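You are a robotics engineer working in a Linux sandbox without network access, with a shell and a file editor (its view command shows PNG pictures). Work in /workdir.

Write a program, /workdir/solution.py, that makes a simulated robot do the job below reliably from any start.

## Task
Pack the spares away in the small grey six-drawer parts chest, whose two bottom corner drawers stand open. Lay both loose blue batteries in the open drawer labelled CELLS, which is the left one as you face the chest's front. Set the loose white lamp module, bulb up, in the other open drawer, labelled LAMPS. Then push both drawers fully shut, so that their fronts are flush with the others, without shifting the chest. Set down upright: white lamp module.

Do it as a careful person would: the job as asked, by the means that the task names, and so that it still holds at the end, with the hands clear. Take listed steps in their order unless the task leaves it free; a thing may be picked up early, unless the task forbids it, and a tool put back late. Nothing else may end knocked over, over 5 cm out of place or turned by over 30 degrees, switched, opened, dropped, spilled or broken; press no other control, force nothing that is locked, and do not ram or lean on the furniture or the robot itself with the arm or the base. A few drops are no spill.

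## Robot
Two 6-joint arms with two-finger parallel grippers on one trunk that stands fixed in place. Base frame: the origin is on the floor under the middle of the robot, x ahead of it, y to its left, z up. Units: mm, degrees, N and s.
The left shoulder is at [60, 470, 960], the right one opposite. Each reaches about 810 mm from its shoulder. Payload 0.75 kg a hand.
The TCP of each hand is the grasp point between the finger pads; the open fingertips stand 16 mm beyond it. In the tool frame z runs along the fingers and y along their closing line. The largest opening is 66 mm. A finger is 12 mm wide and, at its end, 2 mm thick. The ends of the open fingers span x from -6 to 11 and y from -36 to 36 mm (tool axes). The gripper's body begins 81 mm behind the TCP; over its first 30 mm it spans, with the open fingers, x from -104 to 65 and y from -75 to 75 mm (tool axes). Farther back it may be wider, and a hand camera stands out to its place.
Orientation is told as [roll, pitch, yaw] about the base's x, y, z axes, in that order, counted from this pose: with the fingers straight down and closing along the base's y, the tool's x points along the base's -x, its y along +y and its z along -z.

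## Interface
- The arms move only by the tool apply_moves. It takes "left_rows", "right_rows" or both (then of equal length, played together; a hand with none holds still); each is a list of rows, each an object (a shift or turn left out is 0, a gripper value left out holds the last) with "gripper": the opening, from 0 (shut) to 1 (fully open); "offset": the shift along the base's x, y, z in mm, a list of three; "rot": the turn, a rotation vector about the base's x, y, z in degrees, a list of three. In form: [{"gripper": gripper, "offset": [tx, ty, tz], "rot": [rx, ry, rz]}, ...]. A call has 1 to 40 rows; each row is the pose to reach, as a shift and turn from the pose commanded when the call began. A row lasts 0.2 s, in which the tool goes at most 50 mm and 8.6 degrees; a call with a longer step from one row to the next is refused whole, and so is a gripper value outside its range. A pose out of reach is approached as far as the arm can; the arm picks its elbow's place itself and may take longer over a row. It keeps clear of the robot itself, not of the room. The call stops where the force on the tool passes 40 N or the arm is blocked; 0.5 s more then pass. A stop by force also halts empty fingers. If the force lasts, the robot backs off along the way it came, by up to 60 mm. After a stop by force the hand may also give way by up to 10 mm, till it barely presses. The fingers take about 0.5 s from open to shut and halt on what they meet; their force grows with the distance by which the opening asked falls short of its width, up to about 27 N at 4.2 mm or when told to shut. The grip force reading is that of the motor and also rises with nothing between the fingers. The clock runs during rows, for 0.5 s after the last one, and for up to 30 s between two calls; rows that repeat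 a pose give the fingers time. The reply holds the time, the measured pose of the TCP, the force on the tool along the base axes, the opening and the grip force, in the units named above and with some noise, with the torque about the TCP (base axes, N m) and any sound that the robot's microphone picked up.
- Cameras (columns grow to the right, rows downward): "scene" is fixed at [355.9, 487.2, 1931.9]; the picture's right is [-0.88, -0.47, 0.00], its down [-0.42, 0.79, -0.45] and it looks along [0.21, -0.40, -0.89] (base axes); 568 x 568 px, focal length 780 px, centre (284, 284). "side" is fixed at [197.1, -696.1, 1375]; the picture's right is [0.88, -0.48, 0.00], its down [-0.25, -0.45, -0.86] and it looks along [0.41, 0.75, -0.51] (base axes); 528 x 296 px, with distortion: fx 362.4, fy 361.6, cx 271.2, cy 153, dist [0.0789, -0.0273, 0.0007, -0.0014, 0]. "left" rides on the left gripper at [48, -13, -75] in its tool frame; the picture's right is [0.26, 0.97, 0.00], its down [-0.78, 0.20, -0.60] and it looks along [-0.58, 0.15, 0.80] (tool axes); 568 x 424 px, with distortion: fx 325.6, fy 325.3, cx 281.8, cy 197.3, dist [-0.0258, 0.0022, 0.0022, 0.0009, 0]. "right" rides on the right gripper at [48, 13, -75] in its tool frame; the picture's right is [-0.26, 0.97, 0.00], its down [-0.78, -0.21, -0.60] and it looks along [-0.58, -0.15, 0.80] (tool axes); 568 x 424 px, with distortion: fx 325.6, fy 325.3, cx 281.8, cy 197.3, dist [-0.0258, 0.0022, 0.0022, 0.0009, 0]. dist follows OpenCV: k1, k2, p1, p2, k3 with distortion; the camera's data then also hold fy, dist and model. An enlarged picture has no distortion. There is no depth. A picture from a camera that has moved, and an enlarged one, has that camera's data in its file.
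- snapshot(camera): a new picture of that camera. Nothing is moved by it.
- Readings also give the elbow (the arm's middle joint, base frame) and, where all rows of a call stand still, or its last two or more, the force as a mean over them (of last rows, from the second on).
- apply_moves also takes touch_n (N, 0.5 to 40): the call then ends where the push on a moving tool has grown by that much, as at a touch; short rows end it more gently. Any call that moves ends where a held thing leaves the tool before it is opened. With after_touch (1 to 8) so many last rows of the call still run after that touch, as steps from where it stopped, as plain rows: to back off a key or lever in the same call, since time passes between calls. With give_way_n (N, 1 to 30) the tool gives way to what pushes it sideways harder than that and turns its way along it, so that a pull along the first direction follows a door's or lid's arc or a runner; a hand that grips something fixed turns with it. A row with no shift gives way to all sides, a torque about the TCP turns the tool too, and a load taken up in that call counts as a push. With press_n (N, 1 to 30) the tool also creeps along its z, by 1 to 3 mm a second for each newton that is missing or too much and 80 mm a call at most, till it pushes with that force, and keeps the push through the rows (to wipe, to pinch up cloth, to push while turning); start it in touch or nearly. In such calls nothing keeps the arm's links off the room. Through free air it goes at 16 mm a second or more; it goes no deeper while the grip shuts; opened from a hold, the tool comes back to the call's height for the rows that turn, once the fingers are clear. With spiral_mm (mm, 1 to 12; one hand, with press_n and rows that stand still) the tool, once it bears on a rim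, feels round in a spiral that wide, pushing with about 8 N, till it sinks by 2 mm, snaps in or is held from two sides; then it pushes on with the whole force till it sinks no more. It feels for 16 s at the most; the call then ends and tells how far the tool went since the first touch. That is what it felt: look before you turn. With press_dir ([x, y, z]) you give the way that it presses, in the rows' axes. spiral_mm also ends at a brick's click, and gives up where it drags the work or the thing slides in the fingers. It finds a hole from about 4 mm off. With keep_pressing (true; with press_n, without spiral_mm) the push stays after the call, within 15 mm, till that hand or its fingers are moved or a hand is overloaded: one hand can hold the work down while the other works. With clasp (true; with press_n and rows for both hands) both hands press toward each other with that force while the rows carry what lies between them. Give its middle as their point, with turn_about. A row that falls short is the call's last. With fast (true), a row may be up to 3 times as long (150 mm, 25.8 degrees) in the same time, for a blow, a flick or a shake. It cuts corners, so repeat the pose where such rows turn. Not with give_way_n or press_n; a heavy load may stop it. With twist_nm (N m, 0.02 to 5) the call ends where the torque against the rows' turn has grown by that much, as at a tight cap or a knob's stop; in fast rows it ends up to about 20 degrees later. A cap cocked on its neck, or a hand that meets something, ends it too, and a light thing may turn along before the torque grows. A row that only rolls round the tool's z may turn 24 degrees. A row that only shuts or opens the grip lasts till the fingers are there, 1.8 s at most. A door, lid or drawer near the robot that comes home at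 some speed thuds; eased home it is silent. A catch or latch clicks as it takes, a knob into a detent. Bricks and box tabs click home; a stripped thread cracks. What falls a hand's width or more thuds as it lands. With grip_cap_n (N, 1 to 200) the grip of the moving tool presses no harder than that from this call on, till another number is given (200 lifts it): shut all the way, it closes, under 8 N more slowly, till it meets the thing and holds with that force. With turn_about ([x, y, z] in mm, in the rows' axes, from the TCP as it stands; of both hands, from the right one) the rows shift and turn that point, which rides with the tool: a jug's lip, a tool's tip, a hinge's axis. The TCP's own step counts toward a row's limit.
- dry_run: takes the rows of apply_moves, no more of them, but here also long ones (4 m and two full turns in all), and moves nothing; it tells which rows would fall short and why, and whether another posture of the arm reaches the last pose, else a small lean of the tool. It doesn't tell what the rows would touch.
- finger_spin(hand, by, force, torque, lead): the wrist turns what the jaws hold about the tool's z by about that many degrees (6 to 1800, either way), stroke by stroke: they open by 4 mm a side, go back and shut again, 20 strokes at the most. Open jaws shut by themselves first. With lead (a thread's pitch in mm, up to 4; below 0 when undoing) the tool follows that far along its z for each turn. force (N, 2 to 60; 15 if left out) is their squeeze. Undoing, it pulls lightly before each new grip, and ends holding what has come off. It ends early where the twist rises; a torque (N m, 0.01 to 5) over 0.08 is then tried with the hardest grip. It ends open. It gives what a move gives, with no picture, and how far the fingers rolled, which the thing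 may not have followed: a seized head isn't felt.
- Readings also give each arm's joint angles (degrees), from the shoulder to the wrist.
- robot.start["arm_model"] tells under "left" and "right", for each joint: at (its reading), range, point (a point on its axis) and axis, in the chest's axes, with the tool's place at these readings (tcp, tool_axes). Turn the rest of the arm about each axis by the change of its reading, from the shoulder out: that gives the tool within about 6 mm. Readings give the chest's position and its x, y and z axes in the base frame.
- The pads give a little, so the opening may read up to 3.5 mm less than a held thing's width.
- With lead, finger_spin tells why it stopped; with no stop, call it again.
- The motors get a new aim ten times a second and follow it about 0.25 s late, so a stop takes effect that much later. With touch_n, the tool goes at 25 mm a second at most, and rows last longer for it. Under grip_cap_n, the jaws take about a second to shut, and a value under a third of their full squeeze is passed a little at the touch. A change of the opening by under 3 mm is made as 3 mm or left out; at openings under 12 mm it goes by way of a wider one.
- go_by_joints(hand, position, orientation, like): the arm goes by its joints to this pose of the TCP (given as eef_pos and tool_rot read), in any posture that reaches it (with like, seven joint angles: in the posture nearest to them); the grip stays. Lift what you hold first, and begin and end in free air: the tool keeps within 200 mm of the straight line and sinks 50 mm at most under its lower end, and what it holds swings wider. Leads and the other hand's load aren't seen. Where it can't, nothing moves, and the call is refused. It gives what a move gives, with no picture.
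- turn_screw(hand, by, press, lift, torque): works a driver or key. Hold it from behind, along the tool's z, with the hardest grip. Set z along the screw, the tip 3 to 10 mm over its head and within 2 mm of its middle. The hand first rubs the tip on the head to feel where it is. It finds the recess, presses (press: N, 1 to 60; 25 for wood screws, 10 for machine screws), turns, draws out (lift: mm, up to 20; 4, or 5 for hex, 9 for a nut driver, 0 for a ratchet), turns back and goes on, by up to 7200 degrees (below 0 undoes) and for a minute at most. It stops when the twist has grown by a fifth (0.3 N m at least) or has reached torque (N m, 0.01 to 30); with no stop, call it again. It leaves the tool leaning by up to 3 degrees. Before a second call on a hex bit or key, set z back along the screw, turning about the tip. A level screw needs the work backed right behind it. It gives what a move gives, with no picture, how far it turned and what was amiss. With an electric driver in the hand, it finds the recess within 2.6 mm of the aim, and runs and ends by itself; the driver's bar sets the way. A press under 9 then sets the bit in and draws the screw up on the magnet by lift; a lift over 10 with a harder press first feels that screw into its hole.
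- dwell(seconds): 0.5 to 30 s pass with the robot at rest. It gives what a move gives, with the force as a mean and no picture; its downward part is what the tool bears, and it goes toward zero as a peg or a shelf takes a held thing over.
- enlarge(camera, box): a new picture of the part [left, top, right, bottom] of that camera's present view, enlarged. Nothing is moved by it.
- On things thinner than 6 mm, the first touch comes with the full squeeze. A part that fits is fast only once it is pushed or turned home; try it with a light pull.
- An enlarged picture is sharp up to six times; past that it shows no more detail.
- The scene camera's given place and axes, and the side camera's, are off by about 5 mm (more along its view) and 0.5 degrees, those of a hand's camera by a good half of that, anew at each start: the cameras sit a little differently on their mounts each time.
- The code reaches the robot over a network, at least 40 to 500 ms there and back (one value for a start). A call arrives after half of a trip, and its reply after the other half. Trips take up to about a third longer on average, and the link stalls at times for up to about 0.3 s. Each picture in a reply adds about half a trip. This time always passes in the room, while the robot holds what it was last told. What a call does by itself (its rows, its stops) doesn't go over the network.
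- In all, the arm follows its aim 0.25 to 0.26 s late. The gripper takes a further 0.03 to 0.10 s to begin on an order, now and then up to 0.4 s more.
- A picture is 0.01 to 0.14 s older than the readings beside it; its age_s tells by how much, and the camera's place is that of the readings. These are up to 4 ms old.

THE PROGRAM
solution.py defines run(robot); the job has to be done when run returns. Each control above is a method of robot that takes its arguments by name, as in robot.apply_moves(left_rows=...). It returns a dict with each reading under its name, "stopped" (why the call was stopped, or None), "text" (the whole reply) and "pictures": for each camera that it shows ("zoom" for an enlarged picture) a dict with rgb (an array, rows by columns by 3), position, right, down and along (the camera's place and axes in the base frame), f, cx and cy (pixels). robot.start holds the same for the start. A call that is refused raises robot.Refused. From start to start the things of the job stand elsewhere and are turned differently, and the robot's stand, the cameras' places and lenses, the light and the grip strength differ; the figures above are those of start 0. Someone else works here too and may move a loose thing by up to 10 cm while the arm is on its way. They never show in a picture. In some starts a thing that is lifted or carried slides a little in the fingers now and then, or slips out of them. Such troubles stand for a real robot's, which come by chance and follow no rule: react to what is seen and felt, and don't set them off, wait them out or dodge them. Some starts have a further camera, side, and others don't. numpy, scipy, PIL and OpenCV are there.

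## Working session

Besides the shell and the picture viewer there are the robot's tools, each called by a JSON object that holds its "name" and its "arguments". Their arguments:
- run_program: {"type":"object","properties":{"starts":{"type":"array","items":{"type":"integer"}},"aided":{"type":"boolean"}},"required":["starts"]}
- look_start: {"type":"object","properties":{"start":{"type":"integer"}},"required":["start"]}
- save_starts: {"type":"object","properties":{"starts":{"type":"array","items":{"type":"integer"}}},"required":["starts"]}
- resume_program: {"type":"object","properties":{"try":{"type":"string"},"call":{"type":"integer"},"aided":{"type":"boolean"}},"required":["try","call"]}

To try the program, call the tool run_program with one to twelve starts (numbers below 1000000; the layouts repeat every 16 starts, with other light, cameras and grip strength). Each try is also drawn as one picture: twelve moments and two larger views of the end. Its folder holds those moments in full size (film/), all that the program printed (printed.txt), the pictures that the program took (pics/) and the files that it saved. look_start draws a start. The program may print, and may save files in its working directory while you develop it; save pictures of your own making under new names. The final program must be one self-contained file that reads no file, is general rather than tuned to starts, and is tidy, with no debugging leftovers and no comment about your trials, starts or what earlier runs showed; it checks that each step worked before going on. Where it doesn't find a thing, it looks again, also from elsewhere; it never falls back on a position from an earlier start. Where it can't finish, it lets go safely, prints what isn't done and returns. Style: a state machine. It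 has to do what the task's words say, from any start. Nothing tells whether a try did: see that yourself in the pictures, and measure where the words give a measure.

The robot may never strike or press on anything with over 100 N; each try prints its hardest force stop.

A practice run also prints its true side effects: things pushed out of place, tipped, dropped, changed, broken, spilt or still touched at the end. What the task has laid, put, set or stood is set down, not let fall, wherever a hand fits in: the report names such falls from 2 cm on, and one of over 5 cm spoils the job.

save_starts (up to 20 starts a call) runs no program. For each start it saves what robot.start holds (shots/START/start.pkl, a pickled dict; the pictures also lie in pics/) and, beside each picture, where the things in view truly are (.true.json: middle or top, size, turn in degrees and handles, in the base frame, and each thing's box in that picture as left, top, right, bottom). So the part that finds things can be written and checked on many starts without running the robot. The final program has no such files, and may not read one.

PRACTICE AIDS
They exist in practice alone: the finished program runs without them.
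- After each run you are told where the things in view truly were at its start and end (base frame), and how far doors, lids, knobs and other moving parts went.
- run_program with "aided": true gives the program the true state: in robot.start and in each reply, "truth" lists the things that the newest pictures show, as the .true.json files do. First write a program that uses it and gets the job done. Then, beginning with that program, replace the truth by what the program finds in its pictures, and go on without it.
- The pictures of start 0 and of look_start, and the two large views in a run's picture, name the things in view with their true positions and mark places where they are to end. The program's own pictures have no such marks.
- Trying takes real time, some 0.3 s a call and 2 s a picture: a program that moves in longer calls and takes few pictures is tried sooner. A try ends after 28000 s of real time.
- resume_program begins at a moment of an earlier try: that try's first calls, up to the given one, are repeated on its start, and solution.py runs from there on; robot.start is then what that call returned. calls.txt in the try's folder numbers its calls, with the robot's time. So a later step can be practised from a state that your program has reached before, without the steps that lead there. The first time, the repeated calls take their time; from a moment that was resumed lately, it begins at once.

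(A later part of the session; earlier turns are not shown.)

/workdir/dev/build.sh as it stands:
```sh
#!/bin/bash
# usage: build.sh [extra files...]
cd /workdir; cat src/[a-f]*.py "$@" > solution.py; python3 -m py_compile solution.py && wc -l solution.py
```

{"name": "run_program", "arguments": {"starts": [104,105,106,107,108,109,110,111], "aided": true}}

```text
start 104: the program ran to its end; ended at 258 s after 118 calls; force stops 0; side effects: none; picture: runs/018_start104/film.png
truly, at the start (base frame, mm): battery middle [597.0, 340.0, 807.0], turned 58.0 degrees; inside of the cells drawer top [550.0, 158.0, 808.0], turned -90.0 degrees; battery middle [490.0, 329.0, 807.0], turned 75.0 degrees; lamp module middle [638.0, -258.0, 816.0], turned -70.0 degrees; inside of the lamps drawer top [550.0, -58.0, 808.0], turned -90.0 degrees; cells drawer middle [565.0, 158.0, 821.0], slid to 120.0 (shut 0.0, open 125.0); lamps drawer middle [565.0, -58.0, 821.0], slid to 120.0 (shut 0.0, open 125.0); leds drawer middle [685.0, -58.0, 883.0], slid to 0.0 (shut 0.0, open 125.0); fuses drawer middle [685.0, 50.0, 883.0], slid to 0.0 (shut 0.0, open 125.0); parts chest middle [690.0, 50.0, 864.0], turned -90.0 degrees; resistors drawer middle [685.0, 50.0, 821.0], slid to 0.0 (shut 0.0, open 125.0); links drawer middle [685.0, 158.0, 883.0], slid to 0.0 (shut 0.0, open 125.0)
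truly, at the end (base frame, mm): battery middle [682.0, 165.0, 815.0], turned 13.0 degrees; battery middle [658.0, 138.0, 815.0], turned 170.0 degrees; lamp module middle [679.0, -45.0, 824.0], turned -18.0 degrees; inside of the lamps drawer top [670.0, -58.0, 808.0], turned -90.0 degrees; cells drawer middle [685.0, 158.0, 821.0], slid to -0.0 (shut 0.0, open 125.0); lamps drawer middle [685.0, -58.0, 821.0], slid to 0.0 (shut 0.0, open 125.0)
truly, parts that move: cells drawer slides from 0 (shut) to 125 (open) mm: 120 at the start, -0 to 120.6 on the way, -0 at the end; lamps drawer slides from 0 (shut) to 125 (open) mm: 120 at the start, -0 to 120 on the way, 0 at the end; leds drawer slides from 0 (shut) to 125 (open) mm: 0 at the start, 0 to 0 on the way, 0 at the end; fuses drawer slides from 0 (shut) to 125 (open) mm: 0 at the start, 0 to 0 on the way, 0 at the end; resistors drawer slides from 0 (shut) to 125 (open) mm: 0 at the start, 0 to 0 on the way, 0 at the end; links drawer slides from 0 (shut) to 125 (open) mm: 0 at the start, 0 to 0 on the way, 0 at the end
The spares are packed and both drawers shut.

start 105: the program ran to its end; ended at 284 s after 123 calls; force stops 0; side effects: none; picture: runs/018_start105/film.png
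truly, at the start (base frame, mm): battery middle [618.0, 274.0, 807.0], turned -37.0 degrees; inside of the cells drawer top [600.0, 58.0, 808.0], turned -90.0 degrees; battery middle [552.0, 204.0, 807.0], turned 54.0 degrees; lamp module middle [574.0, -321.0, 816.0], turned -173.0 degrees; inside of the lamps drawer top [600.0, -158.0, 808.0], turned -90.0 degrees; cells drawer middle [615.0, 58.0, 821.0], slid to 120.0 (shut 0.0, open 125.0); lamps drawer middle [615.0, -158.0, 821.0], slid to 120.0 (shut 0.0, open 125.0)
truly, at the end (base frame, mm): battery middle [735.0, 63.0, 815.0], turned 11.0 degrees; battery middle [728.0, 38.0, 815.0], turned -9.0 degrees; lamp module middle [715.0, -152.0, 824.0], turned -149.0 degrees; inside of the lamps drawer top [720.0, -158.0, 808.0], turned -90.0 degrees; cells drawer middle [735.0, 58.0, 821.0], slid to -0.0 (shut 0.0, open 125.0); lamps drawer middle [735.0, -158.0, 821.0], slid to 0.0 (shut 0.0, open 125.0)
truly, parts that move: cells drawer slides from 0 (shut) to 125 (open) mm: 120 at the start, -0 to 120.1 on the way, -0 at the end; lamps drawer slides from 0 (shut) to 125 (open) mm: 120 at the start, -0 to 120 on the way, 0 at the end; links drawer slides from 0 (shut) to 125 (open) mm: 0 at the start, 0 to 0 on the way, 0 at the end; fuses drawer slides from 0 (shut) to 125 (open) mm: 0 at the start, 0 to 0 on the way, 0 at the end; resistors drawer slides from 0 (shut) to 125 (open) mm: 0 at the start, 0 to 0 on the way, 0 at the end; leds drawer slides from 0 (shut) to 125 (open) mm: 0 at the start, 0 to 0 on the way, 0 at the end; main switch slides from 0 (shut) to 6 (open) mm: 0 at the start, 0 to 0 on the way, 0 at the end
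The spares are packed and both drawers shut.

start 106: the program ran to its end; ended at 236 s after 117 calls; force stops 0; side effects: none; picture: runs/018_start106/film.png
truly, at the start (base frame, mm): battery middle [644.0, 313.0, 807.0], turned -155.0 degrees; inside of the cells drawer top [600.0, 108.0, 808.0], turned -90.0 degrees; battery middle [705.0, 368.0, 807.0], turned 104.0 degrees; lamp module middle [629.0, -328.0, 816.0], turned 113.0 degrees; inside of the lamps drawer top [600.0, -108.0, 808.0], turned -90.0 degrees; cells drawer middle [615.0, 108.0, 821.0], slid to 120.0 (shut 0.0, open 125.0); lamps drawer middle [615.0, -108.0, 821.0], slid to 120.0 (shut 0.0, open 125.0); leds drawer middle [735.0, -108.0, 883.0], slid to 0.0 (shut 0.0, open 125.0); fuses drawer middle [735.0, 0.0, 883.0], slid to 0.0 (shut 0.0, open 125.0); parts chest middle [740.0, 0.0, 864.0], turned -90.0 degrees
truly, at the end (base frame, mm): battery middle [726.0, 92.0, 815.0], turned 170.0 degrees; battery middle [732.0, 113.0, 815.0], turned -173.0 degrees; lamp module middle [729.0, -96.0, 824.0], turned 180.0 degrees; inside of the lamps drawer top [720.0, -108.0, 808.0], turned -90.0 degrees; cells drawer middle [735.0, 108.0, 821.0], slid to -0.0 (shut 0.0, open 125.0); lamps drawer middle [735.0, -108.0, 821.0], slid to 0.0 (shut 0.0, open 125.0)
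truly, parts that move: cells drawer slides from 0 (shut) to 125 (open) mm: 120 at the start, -0 to 120 on the way, -0 at the end; lamps drawer slides from 0 (shut) to 125 (open) mm: 120 at the start, -0 to 120 on the way, 0 at the end; leds drawer slides from 0 (shut) to 125 (open) mm: 0 at the start, 0 to 0 on the way, 0 at the end; fuses drawer slides from 0 (shut) to 125 (open) mm: 0 at the start, 0 to 0 on the way, 0 at the end; links drawer slides from 0 (shut) to 125 (open) mm: 0 at the start, 0 to 0 on the way, 0 at the end; resistors drawer slides from 0 (shut) to 125 (open) mm: 0 at the start, 0 to 0 on the way, 0 at the end
The spares are packed and both drawers shut.

start 107: the program ran to its end; ended at 231 s after 119 calls; force stops 0; side effects: none; picture: runs/018_start107/film.png
truly, at the start (base frame, mm): battery middle [630.0, 313.0, 807.0], turned -118.0 degrees; inside of the cells drawer top [550.0, 108.0, 808.0], turned -90.0 degrees; battery middle [575.0, 246.0, 807.0], turned -132.0 degrees; lamp module middle [561.0, -366.0, 816.0], turned 112.0 degrees; inside of the lamps drawer top [550.0, -108.0, 808.0], turned -90.0 degrees; cells drawer middle [565.0, 108.0, 821.0], slid to 120.0 (shut 0.0, open 125.0); lamps drawer middle [565.0, -108.0, 821.0], slid to 120.0 (shut 0.0, open 125.0); leds drawer middle [685.0, -108.0, 883.0], slid to 0.0 (shut 0.0, open 125.0); fuses drawer middle [685.0, 0.0, 883.0], slid to 0.0 (shut 0.0, open 125.0); parts chest middle [690.0, 0.0, 864.0], turned -90.0 degrees; resistors drawer middle [685.0, 0.0, 821.0], slid to 0.0 (shut 0.0, open 125.0); links drawer middle [685.0, 108.0, 883.0], slid to 0.0 (shut 0.0, open 125.0)
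truly, at the end (base frame, mm): battery middle [673.0, 117.0, 815.0], turned -170.0 degrees; lamp module middle [675.0, -98.0, 824.0], turned -173.0 degrees; cells drawer middle [685.0, 108.0, 821.0], slid to -0.0 (shut 0.0, open 125.0); lamps drawer middle [685.0, -108.0, 821.0], slid to 0.0 (shut 0.0, open 125.0)
truly, parts that move: cells drawer slides from 0 (shut) to 125 (open) mm: 120 at the start, -0 to 120 on the way, -0 at the end; lamps drawer slides from 0 (shut) to 125 (open) mm: 120 at the start, -0 to 120 on the way, 0 at the end; leds drawer slides from 0 (shut) to 125 (open) mm: 0 at the start, 0 to 0 on the way, 0 at the end; fuses drawer slides from 0 (shut) to 125 (open) mm: 0 at the start, 0 to 0 on the way, 0 at the end; resistors drawer slides from 0 (shut) to 125 (open) mm: 0 at the start, 0 to 0 on the way, 0 at the end; links drawer slides from 0 (shut) to 125 (open) mm: 0 at the start, 0 to 0 on the way, 0 at the end
The spares are packed and both drawers shut.

start 108: the program ran to its end; ended at 233 s after 114 calls; force stops 0; side effects: none; picture: runs/018_start108/film.png
truly, at the start (base frame, mm): battery middle [493.0, 199.0, 807.0], turned -59.0 degrees; inside of the cells drawer top [550.0, 108.0, 808.0], turned -90.0 degrees; battery middle [624.0, 293.0, 807.0], turned -5.0 degrees; lamp module middle [576.0, -365.0, 816.0], turned 18.0 degrees; inside of the lamps drawer top [550.0, -108.0, 808.0], turned -90.0 degrees; cells drawer middle [565.0, 108.0, 821.0], slid to 120.0 (shut 0.0, open 125.0); lamps drawer middle [565.0, -108.0, 821.0], slid to 120.0 (shut 0.0, open 125.0); links drawer middle [685.0, 108.0, 883.0], slid to 0.0 (shut 0.0, open 125.0); fuses drawer middle [685.0, 0.0,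 883.0], slid to 0.0 (shut 0.0, open 125.0); leds drawer middle [685.0, -108.0, 883.0], slid to 0.0 (shut 0.0, open 125.0); parts chest middle [690.0, 0.0, 864.0], turned -90.0 degrees; resistors drawer middle [685.0, 0.0, 821.0], slid to 0.0 (shut 0.0, open 125.0)
truly, at the end (base frame, mm): battery middle [670.0, 94.0, 815.0], turned -10.0 degrees; battery middle [677.0, 123.0, 815.0], turned 8.0 degrees; lamp module middle [723.0, -111.0, 824.0], turned 26.0 degrees; inside of the lamps drawer top [670.0, -108.0, 808.0], turned -90.0 degrees; cells drawer middle [685.0, 108.0, 821.0], slid to -0.0 (shut 0.0, open 125.0); lamps drawer middle [685.0, -108.0, 821.0], slid to 0.0 (shut 0.0, open 125.0)
truly, parts that move: cells drawer slides from 0 (shut) to 125 (open) mm: 120 at the start, -0 to 120 on the way, -0 at the end; lamps drawer slides from 0 (shut) to 125 (open) mm: 120 at the start, -0 to 120.1 on the way, 0 at the end; links drawer slides from 0 (shut) to 125 (open) mm: 0 at the start, 0 to 0 on the way, 0 at the end; fuses drawer slides from 0 (shut) to 125 (open) mm: 0 at the start, 0 to 0 on the way, 0 at the end; leds drawer slides from 0 (shut) to 125 (open) mm: 0 at the start, 0 to 0 on the way, 0 at the end; resistors drawer slides from 0 (shut) to 125 (open) mm: 0 at the start, 0 to 0 on the way, 0 at the end
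The spares are packed and both drawers shut.

start 109: the program ran to its end; ended at 222 s after 116 calls; force stops 0; side effects: none; picture: runs/018_start109/film.png
truly, at the start (base frame, mm): battery middle [541.0, 398.0, 807.0], turned -46.0 degrees; inside of the cells drawer top [550.0, 158.0, 808.0], turned -90.0 degrees; battery middle [571.0, 301.0, 807.0], turned 48.0 degrees; lamp module middle [526.0, -145.0, 816.0], turned -54.0 degrees; inside of the lamps drawer top [550.0, -58.0, 808.0], turned -90.0 degrees; cells drawer middle [565.0, 158.0, 821.0], slid to 120.0 (shut 0.0, open 125.0); lamps drawer middle [565.0, -58.0, 821.0], slid to 120.0 (shut 0.0, open 125.0); leds drawer middle [685.0, -58.0, 883.0], slid to 0.0 (shut 0.0, open 125.0); fuses drawer middle [685.0, 50.0, 883.0], slid to 0.0 (shut 0.0, open 125.0); parts chest middle [690.0, 50.0, 864.0], turned -90.0 degrees; resistors drawer middle [685.0, 50.0, 821.0], slid to 0.0 (shut 0.0, open 125.0); links drawer middle [685.0, 158.0, 883.0], slid to 0.0 (shut 0.0, open 125.0)
truly, at the end (base frame, mm): battery middle [674.0, 173.0, 815.0], turned 9.0 degrees; lamp module middle [673.0, -52.0, 824.0], turned -129.0 degrees; inside of the lamps drawer top [670.0, -58.0, 808.0], turned -90.0 degrees; cells drawer middle [685.0, 158.0, 821.0], slid to -0.0 (shut 0.0, open 125.0); lamps drawer middle [685.0, -58.0, 821.0], slid to 0.0 (shut 0.0, open 125.0)
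truly, parts that move: cells drawer slides from 0 (shut) to 125 (open) mm: 120 at the start, -0 to 120 on the way, -0 at the end; lamps drawer slides from 0 (shut) to 125 (open) mm: 120 at the start, -0 to 120 on the way, 0 at the end; leds drawer slides from 0 (shut) to 125 (open) mm: 0 at the start, 0 to 0 on the way, 0 at the end; fuses drawer slides from 0 (shut) to 125 (open) mm: 0 at the start, 0 to 0 on the way, 0 at the end; resistors drawer slides from 0 (shut) to 125 (open) mm: 0 at the start, 0 to 0 on the way, 0 at the end; links drawer slides from 0 (shut) to 125 (open) mm: 0 at the start, 0 to 0 on the way, 0 at the end; main switch slides from 0 (shut) to 6 (open) mm: 0 at the start, 0 to 0 on the way, 0 at the end
The spares are packed and both drawers shut.

start 110: the program ran to its end; ended at 215 s after 113 calls; force stops 0; side effects: none; picture: runs/018_start110/film.png
truly, at the start (base frame, mm): battery middle [585.0, 224.0, 807.0], turned -96.0 degrees; inside of the cells drawer top [550.0, 108.0, 808.0], turned -90.0 degrees; battery middle [731.0, 234.0, 807.0], turned 4.0 degrees; lamp module middle [502.0, -322.0, 816.0], turned 142.0 degrees; inside of the lamps drawer top [550.0, -108.0, 808.0], turned -90.0 degrees; cells drawer middle [565.0, 108.0, 821.0], slid to 120.0 (shut 0.0, open 125.0); lamps drawer middle [565.0, -108.0, 821.0], slid to 120.0 (shut 0.0, open 125.0); leds drawer middle [685.0, -108.0, 883.0], slid to 0.0 (shut 0.0, open 125.0); fuses drawer middle [685.0, 0.0, 883.0], slid to 0.0 (shut 0.0, open 125.0); parts chest middle [690.0, 0.0, 864.0], turned -90.0 degrees; resistors drawer middle [685.0, 0.0, 821.0], slid to 0.0 (shut 0.0, open 125.0); links drawer middle [685.0, 108.0, 883.0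], slid to 0.0 (shut 0.0, open 125.0)
truly, at the end (base frame, mm): battery middle [681.0, 90.0, 815.0], turned -11.0 degrees; battery middle [682.0, 122.0, 815.0], turned 14.0 degrees; lamp module middle [673.0, -99.0, 824.0], turned -164.0 degrees; cells drawer middle [685.0, 108.0, 821.0], slid to -0.0 (shut 0.0, open 125.0); lamps drawer middle [685.0, -108.0, 821.0], slid to 0.0 (shut 0.0, open 125.0)
truly, parts that move: cells drawer slides from 0 (shut) to 125 (open) mm: 120 at the start, -0 to 120.4 on the way, -0 at the end; lamps drawer slides from 0 (shut) to 125 (open) mm: 120 at the start, -0 to 120 on the way, 0 at the end; leds drawer slides from 0 (shut) to 125 (open) mm: 0 at the start, 0 to 0 on the way, 0 at the end; fuses drawer slides from 0 (shut) to 125 (open) mm: 0 at the start, 0 to 0 on the way, 0 at the end; resistors drawer slides from 0 (shut) to 125 (open) mm: 0 at the start, 0 to 0 on the way, 0 at the end; links drawer slides from 0 (shut) to 125 (open) mm: 0 at the start, 0 to 0 on the way, 0 at the end
The spares are packed and both drawers shut.

start 111: the program ran to its end; ended at 235 s after 120 calls; force stops 0; side effects: none; picture: runs/018_start111/film.png
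truly, at the start (base frame, mm): battery middle [596.0, 136.0, 807.0], turned 73.0 degrees; inside of the cells drawer top [600.0, 58.0, 808.0], turned -90.0 degrees; battery middle [558.0, 267.0, 807.0], turned 119.0 degrees; lamp module middle [687.0, -287.0, 816.0], turned 122.0 degrees; inside of the lamps drawer top [600.0, -158.0, 808.0], turned -90.0 degrees; cells drawer middle [615.0, 58.0, 821.0], slid to 120.0 (shut 0.0, open 125.0); lamps drawer middle [615.0, -158.0, 821.0], slid to 120.0 (shut 0.0, open 125.0); leds drawer middle [735.0, -158.0, 883.0], slid to 0.0 (shut 0.0, open 125.0); fuses drawer middle [735.0, -50.0, 883.0], slid to 0.0 (shut 0.0, open 125.0); parts chest middle [740.0, -50.0, 864.0], turned -90.0 degrees; resistors drawer middle [735.0, -50.0, 821.0], slid to 0.0 (shut 0.0, open 125.0)
truly, at the end (base frame, mm): battery middle [729.0, 63.0, 815.0], turned -176.0 degrees; lamp module middle [720.0, -148.0, 824.0], turned 139.0 degrees; cells drawer middle [735.0, 58.0, 821.0], slid to -0.0 (shut 0.0, open 125.0); lamps drawer middle [735.0, -158.0, 821.0], slid to 0.0 (shut 0.0, open 125.0)
truly, parts that move: cells drawer slides from 0 (shut) to 125 (open) mm: 120 at the start, -0 to 120 on the way, -0 at the end; lamps drawer slides from 0 (shut) to 125 (open) mm: 120 at the start, -0 to 120 on the way, 0 at the end; leds drawer slides from 0 (shut) to 125 (open) mm: 0 at the start, 0 to 0 on the way, 0 at the end; fuses drawer slides from 0 (shut) to 125 (open) mm: 0 at the start, 0 to 0 on the way, 0 at the end; resistors drawer slides from 0 (shut) to 125 (open) mm: 0 at the start, 0 to 0 on the way, 0 at the end; links drawer slides from 0 (shut) to 125 (open) mm: 0 at the start, 0 to 0 on the way, 0 at the end
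The spares are packed and both drawers shut.
```

```bash
cd /workdir; python3 dev/chk.py 018
```

```text
018_start104 cFAGCSd FAGCSd cFAGCSd PtPt. | slid 3.1 miss 1.5 cost 1 err 2.0 heldsup 0.76 F 31 shut ['T0.6', 'T0.1'] [815, 815]   side
018_start105 cFAGCSd FAGCSd cFAGAAGCSd PtPt. | slid 3.5 miss 1.5 cost 11 err 4.1 heldsup 0.70 F 31 shut ['T0.6', 'T0.2'] [815, 815]   side
         sight False (-81.4 -271.9 1.4) 7  est-true (-33.3 66.1 1.7) yaw 178 tilt 0
         sight False (-81.4 -271.9 1.4) 7  est-true (-33.3 66.1 1.7) yaw 178 tilt 0
018_start106 cFAGCSd FAGCSd cFAGCSd PtPt. | slid 4.6 miss 1.4 cost 6 err 2.6 heldsup 0.72 F 34 shut ['T0.0', 'T0.5'] [815, 815]   side
018_start107 cFAGCSd FAGCSd cFAGCSd PtPt. | slid 2.5 miss 1.2 cost 2 err 3.0 heldsup 0.69 F 30 shut ['T0.7', 'T0.5'] [815, 815]   side
018_start108 cFAGCSd FAGCSd cFAGCSd PtPt. | slid 3.6 miss 1.6 cost 5 err 2.3 heldsup 0.72 F 28 shut ['T0.6', 'T0.1'] [815, 815]   side
018_start109 cFAGCSd FAGCSd cFAGCSd PtPt. | slid 5.8 miss 1.7 cost 2 err 3.9 heldsup 0.69 F 29 shut ['T0.3', 'T0.4'] [815, 815] CALFAIL  side
018_start110 cFAGCSd FAGCSd cFAGCSd PtPt. | slid 5.2 miss 1.6 cost 7 err 3.7 heldsup 0.74 F 31 shut ['T0.4', 'T0.7'] [815, 815]   side
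018_start111 cFAGCSd FAGCSd cFAGCSd PtPt. | slid 2.8 miss 1.2 cost 11 err 2.8 heldsup 0.63 F 30 shut ['T0.2', 'T0.4'] [815, 815]   side
```

```bash
cd /workdir; dev/build.sh; grep -n -i -E 'truth|trial|debug|pickle|open\(|start [0-9]|earlier' solution.py; cp solution.py dev/safe_019.py; md5sum solution.py
```

```text
1820 solution.py
431c7940204d6bbf556c4cfc5269fe9d  solution.py
```

{"name": "run_program", "arguments": {"starts": [2000,2001,2002,2003,2004,2005,2006,2007,2008,2009,2010,2011]}}

```text
start 2000: the program ran to its end; ended at 271 s after 132 calls; force stops 0; side effects: none; picture: runs/019_start2000/film.png
truly, at the start (base frame, mm): battery middle [694.0, 248.0, 807.0], turned 6.0 degrees; inside of the cells drawer top [600.0, 108.0, 808.0], turned -90.0 degrees; battery middle [741.0, 300.0, 807.0], turned 65.0 degrees; lamp module middle [595.0, -324.0, 816.0], turned -154.0 degrees; inside of the lamps drawer top [600.0, -108.0, 808.0], turned -90.0 degrees; cells drawer middle [615.0, 108.0, 821.0], slid to 120.0 (shut 0.0, open 125.0); lamps drawer middle [615.0, -108.0, 821.0], slid to 120.0 (shut 0.0, open 125.0); leds drawer middle [735.0, -108.0, 883.0], slid to 0.0 (shut 0.0, open 125.0); fuses drawer middle [735.0, 0.0, 883.0], slid to 0.0 (shut 0.0, open 125.0); parts chest middle [740.0, 0.0, 864.0], turned -90.0 degrees; resistors drawer middle [735.0, 0.0, 821.0], slid to 0.0 (shut 0.0, open 125.0)
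truly, at the end (base frame, mm): battery middle [725.0, 87.0, 815.0], turned -13.0 degrees; battery middle [729.0, 113.0, 815.0], turned -168.0 degrees; lamp module middle [723.0, -104.0, 824.0], turned -157.0 degrees; inside of the lamps drawer top [720.0, -108.0, 808.0], turned -90.0 degrees; cells drawer middle [735.0, 108.0, 821.0], slid to -0.0 (shut 0.0, open 125.0); lamps drawer middle [735.0, -108.0, 821.0], slid to 0.0 (shut 0.0, open 125.0)
truly, parts that move: cells drawer slides from 0 (shut) to 125 (open) mm: 120 at the start, -0 to 120 on the way, -0 at the end; lamps drawer slides from 0 (shut) to 125 (open) mm: 120 at the start, -0 to 120 on the way, 0 at the end; leds drawer slides from 0 (shut) to 125 (open) mm: 0 at the start, 0 to 0 on the way, 0 at the end; fuses drawer slides from 0 (shut) to 125 (open) mm: 0 at the start, 0 to 0 on the way, 0 at the end; resistors drawer slides from 0 (shut) to 125 (open) mm: 0 at the start, 0 to 0 on the way, 0 at the end; links drawer slides from 0 (shut) to 125 (open) mm: 0 at the start, 0 to 0 on the way, 0 at the end
The spares are packed and both drawers shut.

start 2001: the program ran to its end; ended at 258 s after 114 calls; force stops 0; side effects: none; picture: runs/019_start2001/film.png
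truly, at the start (base frame, mm): battery middle [614.0, 238.0, 807.0], turned 176.0 degrees; inside of the cells drawer top [550.0, 108.0, 808.0], turned -90.0 degrees; battery middle [518.0, 288.0, 807.0], turned 151.0 degrees; lamp module middle [551.0, -214.0, 816.0], turned -178.0 degrees; inside of the lamps drawer top [550.0, -108.0, 808.0], turned -90.0 degrees; cells drawer middle [565.0, 108.0, 821.0], slid to 120.0 (shut 0.0, open 125.0); lamps drawer middle [565.0, -108.0, 821.0], slid to 120.0 (shut 0.0, open 125.0); leds drawer middle [685.0, -108.0, 883.0], slid to 0.0 (shut 0.0, open 125.0); fuses drawer middle [685.0, 0.0, 883.0], slid to 0.0 (shut 0.0, open 125.0); parts chest middle [690.0, 0.0, 864.0], turned -90.0 degrees; resistors drawer middle [685.0, 0.0, 821.0], slid to 0.0 (shut 0.0, open 125.0); links drawer middle [685.0, 108.0, 883.0], slid to 0.0 (shut 0.0, open 125.0)
truly, at the end (base frame, mm): battery middle [662.0, 91.0, 815.0], turned 170.0 degrees; battery middle [675.0, 119.0, 815.0], turned -169.0 degrees; lamp module middle [668.0, -103.0, 824.0], turned -158.0 degrees; cells drawer middle [685.0, 108.0, 821.0], slid to -0.0 (shut 0.0, open 125.0); lamps drawer middle [685.0, -108.0, 821.0], slid to 0.0 (shut 0.0, open 125.0)
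truly, parts that move: cells drawer slides from 0 (shut) to 125 (open) mm: 120 at the start, -0 to 120 on the way, -0 at the end; lamps drawer slides from 0 (shut) to 125 (open) mm: 120 at the start, -0 to 120 on the way, 0 at the end; leds drawer slides from 0 (shut) to 125 (open) mm: 0 at the start, 0 to 0 on the way, 0 at the end; fuses drawer slides from 0 (shut) to 125 (open) mm: 0 at the start, 0 to 0 on the way, 0 at the end; resistors drawer slides from 0 (shut) to 125 (open) mm: 0 at the start, 0 to 0 on the way, 0 at the end; links drawer slides from 0 (shut) to 125 (open) mm: 0 at the start, 0 to 0 on the way, 0 at the end; main switch slides from 0 (shut) to 6 (open) mm: 0 at the start, 0 to 0 on the way, 0 at the end
The spares are packed and both drawers shut.

start 2002: the program ran to its end; ended at 223 s after 113 calls; force stops 0; side effects: none; picture: runs/019_start2002/film.png
truly, at the start (base frame, mm): battery middle [565.0, 195.0, 807.0], turned -97.0 degrees; inside of the cells drawer top [550.0, 108.0, 808.0], turned -90.0 degrees; battery middle [573.0, 379.0, 807.0], turned 163.0 degrees; lamp module middle [560.0, -363.0, 816.0], turned -46.0 degrees; inside of the lamps drawer top [550.0, -108.0, 808.0], turned -90.0 degrees; cells drawer middle [565.0, 108.0, 821.0], slid to 120.0 (shut 0.0, open 125.0); lamps drawer middle [565.0, -108.0, 821.0], slid to 120.0 (shut 0.0, open 125.0); links drawer middle [685.0, 108.0, 883.0], slid to 0.0 (shut 0.0, open 125.0); leds drawer middle [685.0, -108.0, 883.0], slid to 0.0 (shut 0.0, open 125.0); fuses drawer middle [685.0, 0.0, 883.0], slid to 0.0 (shut 0.0, open 125.0); parts chest middle [690.0, 0.0, 864.0], turned -90.0 degrees; resistors drawer middle [685.0, 0.0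, 821.0], slid to 0.0 (shut 0.0, open 125.0)
truly, at the end (base frame, mm): battery middle [662.0, 91.0, 815.0], turned 170.0 degrees; lamp module middle [673.0, -99.0, 824.0], turned 12.0 degrees; inside of the lamps drawer top [670.0, -108.0, 808.0], turned -90.0 degrees; cells drawer middle [685.0, 108.0, 821.0], slid to -0.0 (shut 0.0, open 125.0); lamps drawer middle [685.0, -108.0, 821.0], slid to 0.0 (shut 0.0, open 125.0)
truly, parts that move: cells drawer slides from 0 (shut) to 125 (open) mm: 120 at the start, -0 to 120 on the way, -0 at the end; lamps drawer slides from 0 (shut) to 125 (open) mm: 120 at the start, -0 to 120 on the way, 0 at the end; links drawer slides from 0 (shut) to 125 (open) mm: 0 at the start, 0 to 0 on the way, 0 at the end; leds drawer slides from 0 (shut) to 125 (open) mm: 0 at the start, 0 to 0 on the way, 0 at the end; fuses drawer slides from 0 (shut) to 125 (open) mm: 0 at the start, 0 to 0 on the way, 0 at the end; resistors drawer slides from 0 (shut) to 125 (open) mm: 0 at the start, 0 to 0 on the way, 0 at the end
The spares are packed and both drawers shut.

start 2003: the program ran to its end; ended at 238 s after 113 calls; force stops 0; side effects: none; picture: runs/019_start2003/film.png
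truly, at the start (base frame, mm): battery middle [500.0, 387.0, 807.0], turned 164.0 degrees; inside of the cells drawer top [550.0, 158.0, 808.0], turned -90.0 degrees; battery middle [711.0, 298.0, 807.0], turned -18.0 degrees; lamp module middle [579.0, -193.0, 816.0], turned -123.0 degrees; inside of the lamps drawer top [550.0, -58.0, 808.0], turned -90.0 degrees; cells drawer middle [565.0, 158.0, 821.0], slid to 120.0 (shut 0.0, open 125.0); lamps drawer middle [565.0, -58.0, 821.0], slid to 120.0 (shut 0.0, open 125.0); links drawer middle [685.0, 158.0, 883.0], slid to 0.0 (shut 0.0, open 125.0); leds drawer middle [685.0, -58.0, 883.0], slid to 0.0 (shut 0.0, open 125.0); fuses drawer middle [685.0, 50.0, 883.0], slid to 0.0 (shut 0.0, open 125.0); parts chest middle [690.0, 50.0, 864.0], turned -90.0 degrees; resistors drawer middle [685.0, 50.0, 821.0], slid to 0.0 (shut 0.0, open 125.0)
truly, at the end (base frame, mm): battery middle [678.0, 145.0, 815.0], turned 169.0 degrees; battery middle [681.0, 180.0, 815.0], turned 12.0 degrees; lamp module middle [677.0, -46.0, 824.0], turned -147.0 degrees; inside of the lamps drawer top [670.0, -58.0, 808.0], turned -90.0 degrees; cells drawer middle [685.0, 158.0, 821.0], slid to -0.0 (shut 0.0, open 125.0); lamps drawer middle [685.0, -58.0, 821.0], slid to 0.0 (shut 0.0, open 125.0)
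truly, parts that move: cells drawer slides from 0 (shut) to 125 (open) mm: 120 at the start, -0 to 120 on the way, -0 at the end; lamps drawer slides from 0 (shut) to 125 (open) mm: 120 at the start, -0 to 120.6 on the way, 0 at the end; links drawer slides from 0 (shut) to 125 (open) mm: 0 at the start, 0 to 0 on the way, 0 at the end; leds drawer slides from 0 (shut) to 125 (open) mm: 0 at the start, 0 to 0 on the way, 0 at the end; fuses drawer slides from 0 (shut) to 125 (open) mm: 0 at the start, 0 to 0 on the way, 0 at the end; resistors drawer slides from 0 (shut) to 125 (open) mm: 0 at the start, 0 to 0 on the way, 0 at the end
The spares are packed and both drawers shut.

start 2004: the program ran to its end; ended at 224 s after 114 calls; force stops 0; side effects: none; picture: runs/019_start2004/film.png
truly, at the start (base frame, mm): battery middle [653.0, 265.0, 807.0], turned -141.0 degrees; inside of the cells drawer top [550.0, 108.0, 808.0], turned -90.0 degrees; battery middle [581.0, 371.0, 807.0], turned 129.0 degrees; lamp module middle [652.0, -282.0, 816.0], turned 177.0 degrees; inside of the lamps drawer top [550.0, -108.0, 808.0], turned -90.0 degrees; cells drawer middle [565.0, 108.0, 821.0], slid to 120.0 (shut 0.0, open 125.0); lamps drawer middle [565.0, -108.0, 821.0], slid to 120.0 (shut 0.0, open 125.0); leds drawer middle [685.0, -108.0, 883.0], slid to 0.0 (shut 0.0, open 125.0); fuses drawer middle [685.0, 0.0, 883.0], slid to 0.0 (shut 0.0, open 125.0); parts chest middle [690.0, 0.0, 864.0], turned -90.0 degrees; resistors drawer middle [685.0, 0.0, 821.0], slid to 0.0 (shut 0.0, open 125.0); links drawer middle [685.0, 108.0, 883.0], slid to 0.0 (shut 0.0, open 125.0)
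truly, at the end (base frame, mm): lamp module middle [673.0, -105.0, 824.0], turned -162.0 degrees; inside of the lamps drawer top [670.0, -108.0, 808.0], turned -90.0 degrees; cells drawer middle [685.0, 108.0, 821.0], slid to -0.0 (shut 0.0, open 125.0); lamps drawer middle [685.0, -108.0, 821.0], slid to 0.0 (shut 0.0, open 125.0)
truly, parts that move: cells drawer slides from 0 (shut) to 125 (open) mm: 120 at the start, -0 to 120 on the way, -0 at the end; lamps drawer slides from 0 (shut) to 125 (open) mm: 120 at the start, -0 to 120 on the way, 0 at the end; leds drawer slides from 0 (shut) to 125 (open) mm: 0 at the start, 0 to 0 on the way, 0 at the end; fuses drawer slides from 0 (shut) to 125 (open) mm: 0 at the start, 0 to 0 on the way, 0 at the end; resistors drawer slides from 0 (shut) to 125 (open) mm: 0 at the start, 0 to 0 on the way, 0 at the end; links drawer slides from 0 (shut) to 125 (open) mm: 0 at the start, 0 to 0 on the way, 0 at the end
The spares are packed and both drawers shut.

start 2005: the program ran to its end; ended at 247 s after 115 calls; force stops 0; side effects: none; picture: runs/019_start2005/film.png
truly, at the start (base frame, mm): battery middle [562.0, 253.0, 807.0], turned 149.0 degrees; inside of the cells drawer top [550.0, 108.0, 808.0], turned -90.0 degrees; battery middle [579.0, 323.0, 807.0], turned -18.0 degrees; lamp module middle [624.0, -346.0, 816.0], turned -84.0 degrees; inside of the lamps drawer top [550.0, -108.0, 808.0], turned -90.0 degrees; cells drawer middle [565.0, 108.0, 821.0], slid to 120.0 (shut 0.0, open 125.0); lamps drawer middle [565.0, -108.0, 821.0], slid to 120.0 (shut 0.0, open 125.0)
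truly, at the end (base frame, mm): battery middle [665.0, 89.0, 815.0], turned 170.0 degrees; battery middle [673.0, 118.0, 815.0], turned 15.0 degrees; lamp module middle [672.0, -105.0, 824.0], turned -5.0 degrees; inside of the lamps drawer top [670.0, -108.0, 808.0], turned -90.0 degrees; cells drawer middle [685.0, 108.0, 821.0], slid to -0.0 (shut 0.0, open 125.0); lamps drawer middle [685.0, -108.0, 821.0], slid to 0.0 (shut 0.0, open 125.0)
truly, parts that move: cells drawer slides from 0 (shut) to 125 (open) mm: 120 at the start, -0 to 120 on the way, -0 at the end; lamps drawer slides from 0 (shut) to 125 (open) mm: 120 at the start, -0 to 120 on the way, 0 at the end; links drawer slides from 0 (shut) to 125 (open) mm: 0 at the start, 0 to 0 on the way, 0 at the end; fuses drawer slides from 0 (shut) to 125 (open) mm: 0 at the start, 0 to 0 on the way, 0 at the end; resistors drawer slides from 0 (shut) to 125 (open) mm: 0 at the start, 0 to 0 on the way, 0 at the end; leds drawer slides from 0 (shut) to 125 (open) mm: 0 at the start, 0 to 0 on the way, 0 at the end
The spares are packed and both drawers shut.

start 2006: the program ran to its end; ended at 229 s after 122 calls; force stops 0; side effects: none; picture: runs/019_start2006/film.png
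truly, at the start (base frame, mm): battery middle [518.0, 235.0, 807.0], turned 169.0 degrees; inside of the cells drawer top [550.0, 58.0, 808.0], turned -90.0 degrees; battery middle [611.0, 297.0, 807.0], turned -12.0 degrees; lamp module middle [556.0, -262.0, 816.0], turned 108.0 degrees; inside of the lamps drawer top [550.0, -158.0, 808.0], turned -90.0 degrees; cells drawer middle [565.0, 58.0, 821.0], slid to 120.0 (shut 0.0, open 125.0); lamps drawer middle [565.0, -158.0, 821.0], slid to 120.0 (shut 0.0, open 125.0); leds drawer middle [685.0, -158.0, 883.0], slid to 0.0 (shut 0.0, open 125.0); fuses drawer middle [685.0, -50.0, 883.0], slid to 0.0 (shut 0.0, open 125.0); parts chest middle [690.0, -50.0, 864.0], turned -90.0 degrees; resistors drawer middle [685.0, -50.0, 821.0], slid to 0.0 (shut 0.0, open 125.0); links drawer middle [685.0, 58.0, 883.0], slid to 0.0 (shut 0.0, open 125.0)
truly, at the end (base frame, mm): battery middle [675.0, 36.0, 815.0], turned 169.0 degrees; battery middle [681.0, 61.0, 815.0], turned 8.0 degrees; lamp module middle [667.0, -150.0, 824.0], turned 43.0 degrees; inside of the lamps drawer top [670.0, -158.0, 808.0], turned -90.0 degrees; cells drawer middle [685.0, 58.0, 821.0], slid to -0.0 (shut 0.0, open 125.0); lamps drawer middle [685.0, -158.0, 821.0], slid to 0.0 (shut 0.0, open 125.0)
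truly, parts that move: cells drawer slides from 0 (shut) to 125 (open) mm: 120 at the start, -0 to 121.5 on the way, -0 at the end; lamps drawer slides from 0 (shut) to 125 (open) mm: 120 at the start, -0 to 120 on the way, 0 at the end; leds drawer slides from 0 (shut) to 125 (open) mm: 0 at the start, 0 to 0 on the way, 0 at the end; fuses drawer slides from 0 (shut) to 125 (open) mm: 0 at the start, 0 to 0 on the way, 0 at the end; resistors drawer slides from 0 (shut) to 125 (open) mm: 0 at the start, 0 to 0 on the way, 0 at the end; links drawer slides from 0 (shut) to 125 (open) mm: 0 at the start, 0 to 0 on the way, 0 at the end
The spares are packed and both drawers shut.

start 2007: the program ran to its end; ended at 219 s after 113 calls; force stops 0; side effects: none; picture: runs/019_start2007/film.png
truly, at the start (base frame, mm): battery middle [491.0, 347.0, 807.0], turned 76.0 degrees; inside of the cells drawer top [550.0, 108.0, 808.0], turned -90.0 degrees; battery middle [679.0, 328.0, 807.0], turned 11.0 degrees; lamp module middle [509.0, -256.0, 816.0], turned -50.0 degrees; inside of the lamps drawer top [550.0, -108.0, 808.0], turned -90.0 degrees; cells drawer middle [565.0, 108.0, 821.0], slid to 120.0 (shut 0.0, open 125.0); lamps drawer middle [565.0, -108.0, 821.0], slid to 120.0 (shut 0.0, open 125.0); leds drawer middle [685.0, -108.0, 883.0], slid to 0.0 (shut 0.0, open 125.0); fuses drawer middle [685.0, 0.0, 883.0], slid to 0.0 (shut 0.0, open 125.0); parts chest middle [690.0, 0.0, 864.0], turned -90.0 degrees; resistors drawer middle [685.0, 0.0, 821.0], slid to 0.0 (shut 0.0, open 125.0); links drawer middle [685.0, 108.0, 883.0], slid to 0.0 (shut 0.0, open 125.0)
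truly, at the end (base frame, mm): battery middle [664.0, 89.0, 815.0], turned 169.0 degrees; battery middle [676.0, 123.0, 815.0], turned 13.0 degrees; lamp module middle [669.0, -101.0, 824.0], turned -136.0 degrees; inside of the lamps drawer top [670.0, -108.0, 808.0], turned -90.0 degrees; cells drawer middle [685.0, 108.0, 821.0], slid to -0.0 (shut 0.0, open 125.0); lamps drawer middle [685.0, -108.0, 821.0], slid to 0.0 (shut 0.0, open 125.0)
truly, parts that move: cells drawer slides from 0 (shut) to 125 (open) mm: 120 at the start, -0 to 120.1 on the way, -0 at the end; lamps drawer slides from 0 (shut) to 125 (open) mm: 120 at the start, -0 to 120 on the way, 0 at the end; leds drawer slides from 0 (shut) to 125 (open) mm: 0 at the start, 0 to 0 on the way, 0 at the end; fuses drawer slides from 0 (shut) to 125 (open) mm: 0 at the start, 0 to 0 on the way, 0 at the end; resistors drawer slides from 0 (shut) to 125 (open) mm: 0 at the start, 0 to 0 on the way, 0 at the end; links drawer slides from 0 (shut) to 125 (open) mm: 0 at the start, 0 to 0 on the way, 0 at the end
The spares are packed and both drawers shut.

start 2008: the program ran to its end; ended at 222 s after 116 calls; force stops 0; side effects: none; picture: runs/019_start2008/film.png
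truly, at the start (base frame, mm): battery middle [597.0, 340.0, 807.0], turned 58.0 degrees; inside of the cells drawer top [550.0, 158.0, 808.0], turned -90.0 degrees; battery middle [490.0, 329.0, 807.0], turned 75.0 degrees; lamp module middle [638.0, -258.0, 816.0], turned -70.0 degrees; inside of the lamps drawer top [550.0, -58.0, 808.0], turned -90.0 degrees; cells drawer middle [565.0, 158.0, 821.0], slid to 120.0 (shut 0.0, open 125.0); lamps drawer middle [565.0, -58.0, 821.0], slid to 120.0 (shut 0.0, open 125.0); leds drawer middle [685.0, -58.0, 883.0], slid to 0.0 (shut 0.0, open 125.0); fuses drawer middle [685.0, 50.0, 883.0], slid to 0.0 (shut 0.0, open 125.0); parts chest middle [690.0, 50.0, 864.0], turned -90.0 degrees; resistors drawer middle [685.0, 50.0, 821.0], slid to 0.0 (shut 0.0, open 125.0); links drawer middle [685.0, 158.0, 883.0], slid to 0.0 (shut 0.0, open 125.0)
truly, at the end (base frame, mm): battery middle [682.0, 171.0, 815.0], turned 9.0 degrees; battery middle [668.0, 140.0, 815.0], turned 171.0 degrees; lamp module middle [673.0, -47.0, 824.0], turned -23.0 degrees; inside of the lamps drawer top [670.0, -58.0, 808.0], turned -90.0 degrees; cells drawer middle [685.0, 158.0, 821.0], slid to -0.0 (shut 0.0, open 125.0); lamps drawer middle [685.0, -58.0, 821.0], slid to 0.0 (shut 0.0, open 125.0)
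truly, parts that move: cells drawer slides from 0 (shut) to 125 (open) mm: 120 at the start, -0 to 120 on the way, -0 at the end; lamps drawer slides from 0 (shut) to 125 (open) mm: 120 at the start, -0 to 120 on the way, 0 at the end; leds drawer slides from 0 (shut) to 125 (open) mm: 0 at the start, 0 to 0 on the way, 0 at the end; fuses drawer slides from 0 (shut) to 125 (open) mm: 0 at the start, 0 to 0 on the way, 0 at the end; resistors drawer slides from 0 (shut) to 125 (open) mm: 0 at the start, 0 to 0 on the way, 0 at the end; links drawer slides from 0 (shut) to 125 (open) mm: 0 at the start, 0 to 0 on the way, 0 at the end
The spares are packed and both drawers shut.

start 2009: the program ran to its end; ended at 264 s after 116 calls; force stops 0; side effects: none; picture: runs/019_start2009/film.png
truly, at the start (base frame, mm): battery middle [618.0, 274.0, 807.0], turned -37.0 degrees; inside of the cells drawer top [600.0, 58.0, 808.0], turned -90.0 degrees; battery middle [552.0, 204.0, 807.0], turned 54.0 degrees; lamp module middle [574.0, -321.0, 816.0], turned -173.0 degrees; inside of the lamps drawer top [600.0, -158.0, 808.0], turned -90.0 degrees; cells drawer middle [615.0, 58.0, 821.0], slid to 120.0 (shut 0.0, open 125.0); lamps drawer middle [615.0, -158.0, 821.0], slid to 120.0 (shut 0.0, open 125.0); leds drawer middle [735.0, -158.0, 883.0], slid to 0.0 (shut 0.0, open 125.0); fuses drawer middle [735.0, -50.0, 883.0], slid to 0.0 (shut 0.0, open 125.0); parts chest middle [740.0, -50.0, 864.0], turned -90.0 degrees; resistors drawer middle [735.0, -50.0, 821.0], slid to 0.0 (shut 0.0, open 125.0)
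truly, at the end (base frame, mm): battery middle [725.0, 41.0, 815.0], turned -5.0 degrees; battery middle [731.0, 64.0, 815.0], turned 7.0 degrees; lamp module middle [702.0, -171.0, 824.0], turned -164.0 degrees; inside of the lamps drawer top [720.0, -158.0, 808.0], turned -90.0 degrees; cells drawer middle [735.0, 58.0, 821.0], slid to -0.0 (shut 0.0, open 125.0); lamps drawer middle [735.0, -158.0, 821.0], slid to 0.0 (shut 0.0, open 125.0)
truly, parts that move: cells drawer slides from 0 (shut) to 125 (open) mm: 120 at the start, -0 to 120 on the way, -0 at the end; lamps drawer slides from 0 (shut) to 125 (open) mm: 120 at the start, -0 to 120 on the way, 0 at the end; leds drawer slides from 0 (shut) to 125 (open) mm: 0 at the start, 0 to 0 on the way, 0 at the end; fuses drawer slides from 0 (shut) to 125 (open) mm: 0 at the start, 0 to 0 on the way, 0 at the end; resistors drawer slides from 0 (shut) to 125 (open) mm: 0 at the start, 0 to 0 on the way, 0 at the end; links drawer slides from 0 (shut) to 125 (open) mm: 0 at the start, 0 to 0 on the way, 0 at the end
The spares are packed and both drawers shut.

start 2010: the program ran to its end; ended at 219 s after 114 calls; force stops 0; side effects: none; picture: runs/019_start2010/film.png
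truly, at the start (base frame, mm): battery middle [644.0, 313.0, 807.0], turned -155.0 degrees; inside of the cells drawer top [600.0, 108.0, 808.0], turned -90.0 degrees; battery middle [705.0, 368.0, 807.0], turned 104.0 degrees; lamp module middle [629.0, -328.0, 816.0], turned 113.0 degrees; inside of the lamps drawer top [600.0, -108.0, 808.0], turned -90.0 degrees; cells drawer middle [615.0, 108.0, 821.0], slid to 120.0 (shut 0.0, open 125.0); lamps drawer middle [615.0, -108.0, 821.0], slid to 120.0 (shut 0.0, open 125.0)
truly, at the end (base frame, mm): battery middle [726.0, 89.0, 815.0], turned 170.0 degrees; battery middle [740.0, 109.0, 815.0], turned -175.0 degrees; lamp module middle [726.0, -94.0, 824.0], turned 179.0 degrees; inside of the lamps drawer top [720.0, -108.0, 808.0], turned -90.0 degrees; cells drawer middle [735.0, 108.0, 821.0], slid to -0.0 (shut 0.0, open 125.0); lamps drawer middle [735.0, -108.0, 821.0], slid to 0.0 (shut 0.0, open 125.0)
truly, parts that move: cells drawer slides from 0 (shut) to 125 (open) mm: 120 at the start, -0 to 120 on the way, -0 at the end; lamps drawer slides from 0 (shut) to 125 (open) mm: 120 at the start, -0 to 120 on the way, 0 at the end; links drawer slides from 0 (shut) to 125 (open) mm: 0 at the start, 0 to 0 on the way, 0 at the end; fuses drawer slides from 0 (shut) to 125 (open) mm: 0 at the start, 0 to 0 on the way, 0 at the end; resistors drawer slides from 0 (shut) to 125 (open) mm: 0 at the start, 0 to 0 on the way, 0 at the end; leds drawer slides from 0 (shut) to 125 (open) mm: 0 at the start, 0 to 0 on the way, 0 at the end
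The spares are packed and both drawers shut.

start 2011: the program ran to its end; ended at 225 s after 116 calls; force stops 0; side effects: none; picture: runs/019_start2011/film.png
truly, at the start (base frame, mm): battery middle [630.0, 313.0, 807.0], turned -118.0 degrees; inside of the cells drawer top [550.0, 108.0, 808.0], turned -90.0 degrees; battery middle [575.0, 246.0, 807.0], turned -132.0 degrees; lamp module middle [561.0, -366.0, 816.0], turned 112.0 degrees; inside of the lamps drawer top [550.0, -108.0, 808.0], turned -90.0 degrees; cells drawer middle [565.0, 108.0, 821.0], slid to 120.0 (shut 0.0, open 125.0); lamps drawer middle [565.0, -108.0, 821.0], slid to 120.0 (shut 0.0, open 125.0); leds drawer middle [685.0, -108.0, 883.0], slid to 0.0 (shut 0.0, open 125.0); fuses drawer middle [685.0, 0.0, 883.0], slid to 0.0 (shut 0.0, open 125.0); parts chest middle [690.0, 0.0, 864.0], turned -90.0 degrees; resistors drawer middle [685.0, 0.0, 821.0], slid to 0.0 (shut 0.0, open 125.0)
truly, at the end (base frame, mm): battery middle [676.0, 114.0, 815.0], turned -170.0 degrees; lamp module middle [672.0, -101.0, 824.0], turned -171.0 degrees; inside of the lamps drawer top [670.0, -108.0, 808.0], turned -90.0 degrees; cells drawer middle [685.0, 108.0, 821.0], slid to -0.0 (shut 0.0, open 125.0); lamps drawer middle [685.0, -108.0, 821.0], slid to 0.0 (shut 0.0, open 125.0)
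truly, parts that move: cells drawer slides from 0 (shut) to 125 (open) mm: 120 at the start, -0 to 120 on the way, -0 at the end; lamps drawer slides from 0 (shut) to 125 (open) mm: 120 at the start, -0 to 120 on the way, 0 at the end; leds drawer slides from 0 (shut) to 125 (open) mm: 0 at the start, 0 to 0 on the way, 0 at the end; fuses drawer slides from 0 (shut) to 125 (open) mm: 0 at the start, 0 to 0 on the way, 0 at the end; resistors drawer slides from 0 (shut) to 125 (open) mm: 0 at the start, 0 to 0 on the way, 0 at the end; links drawer slides from 0 (shut) to 125 (open) mm: 0 at the start, 0 to 0 on the way, 0 at the end
The spares are packed and both drawers shut.
```

```bash
cd /workdir; ls runs/019_start2004/film runs/019_start2004/pics | tr '\n' ' '; python3 - <<'E'
import cv2,glob,numpy as np
rows=[]
for s in (2002,2004,2011):
    f=sorted(glob.glob(f'/workdir/runs/019_start{s}/film/*.png'))
    ims=[cv2.imread(x) for x in (f[9],f[10],f[-1])]
    rows.append(np.hstack([cv2.resize(i,(440,int(440*i.shape[0]/i.shape[1])),interpolation=cv2.INTER_AREA) for i in ims]))
    print(ims[0].shape)
cv2.imwrite('/workdir/dev/v.png',np.vstack(rows))
E
```

```text
runs/019_start2004/film: 00_0s.png 01_18s.png 02_34s.png 03_48s.png 04_67s.png 05_83s.png 06_100s.png 07_121s.png 08_139s.png 09_158s.png 10_190s.png 11_224s.png  runs/019_start2004/pics: 000_left.json 000_left.png 000_right.json 000_right.png 000_scene.json 000_scene.png 000_side.json 000_side.png 006_scene.json 006_scene.png 009_zoom.json 009_zoom.png 011_left.json 011_left.png 014_left.json 014_left.png 016_left.json 016_left.png 019_left.json 019_left.png 020_scene.json 020_scene.png 021_zoom.json 021_zoom.png 023_zoom.json 023_zoom.png 026_zoom.json 026_zoom.png 033_zoom.json 033_zoom.png 036_left.json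 036_left.png 037_zoom.json 037_zoom.png 045_left.json 045_left.png 046_zoom.json 046_zoom.png 047_scene.json 047_scene.png 049_left.json 049_left.png 050_zoom.json 050_zoom.png 053_zoom.json 053_zoom.png 055_zoom.json 055_zoom.png 062_zoom.json 062_zoom.png 064_left.json 064_left.png 065_zoom.json 065_zoom.png 074_left.json 074_left.png 075_zoom.json 075_zoom.png 079_zoom.json 079_zoom.png 081_right.json 081_right.png 084_right.json 084_right.png 086_right.json 086_right.png 089_right.json 089_right.png 090_scene.json 090_scene.png 091_zoom.json 091_zoom.png 093_zoom.json 093_zoom.png 096_zoom.json 096_zoom.png 102_zoom.json 102_zoom.png 104_right.json 104_right.png 105_zoom.json 105_zoom.png 113_right.json 113_right.png 114_zoom.json 114_zoom.png 116_right.json 116_right.png 124_right.json 124_right.png 126_right.json 126_right.png 130_left.json 130_left.png 137_left.json 137_left.png 139_left.json 139_left.png (400, 640, 3)
(400, 640, 3)
(400, 640, 3)
```

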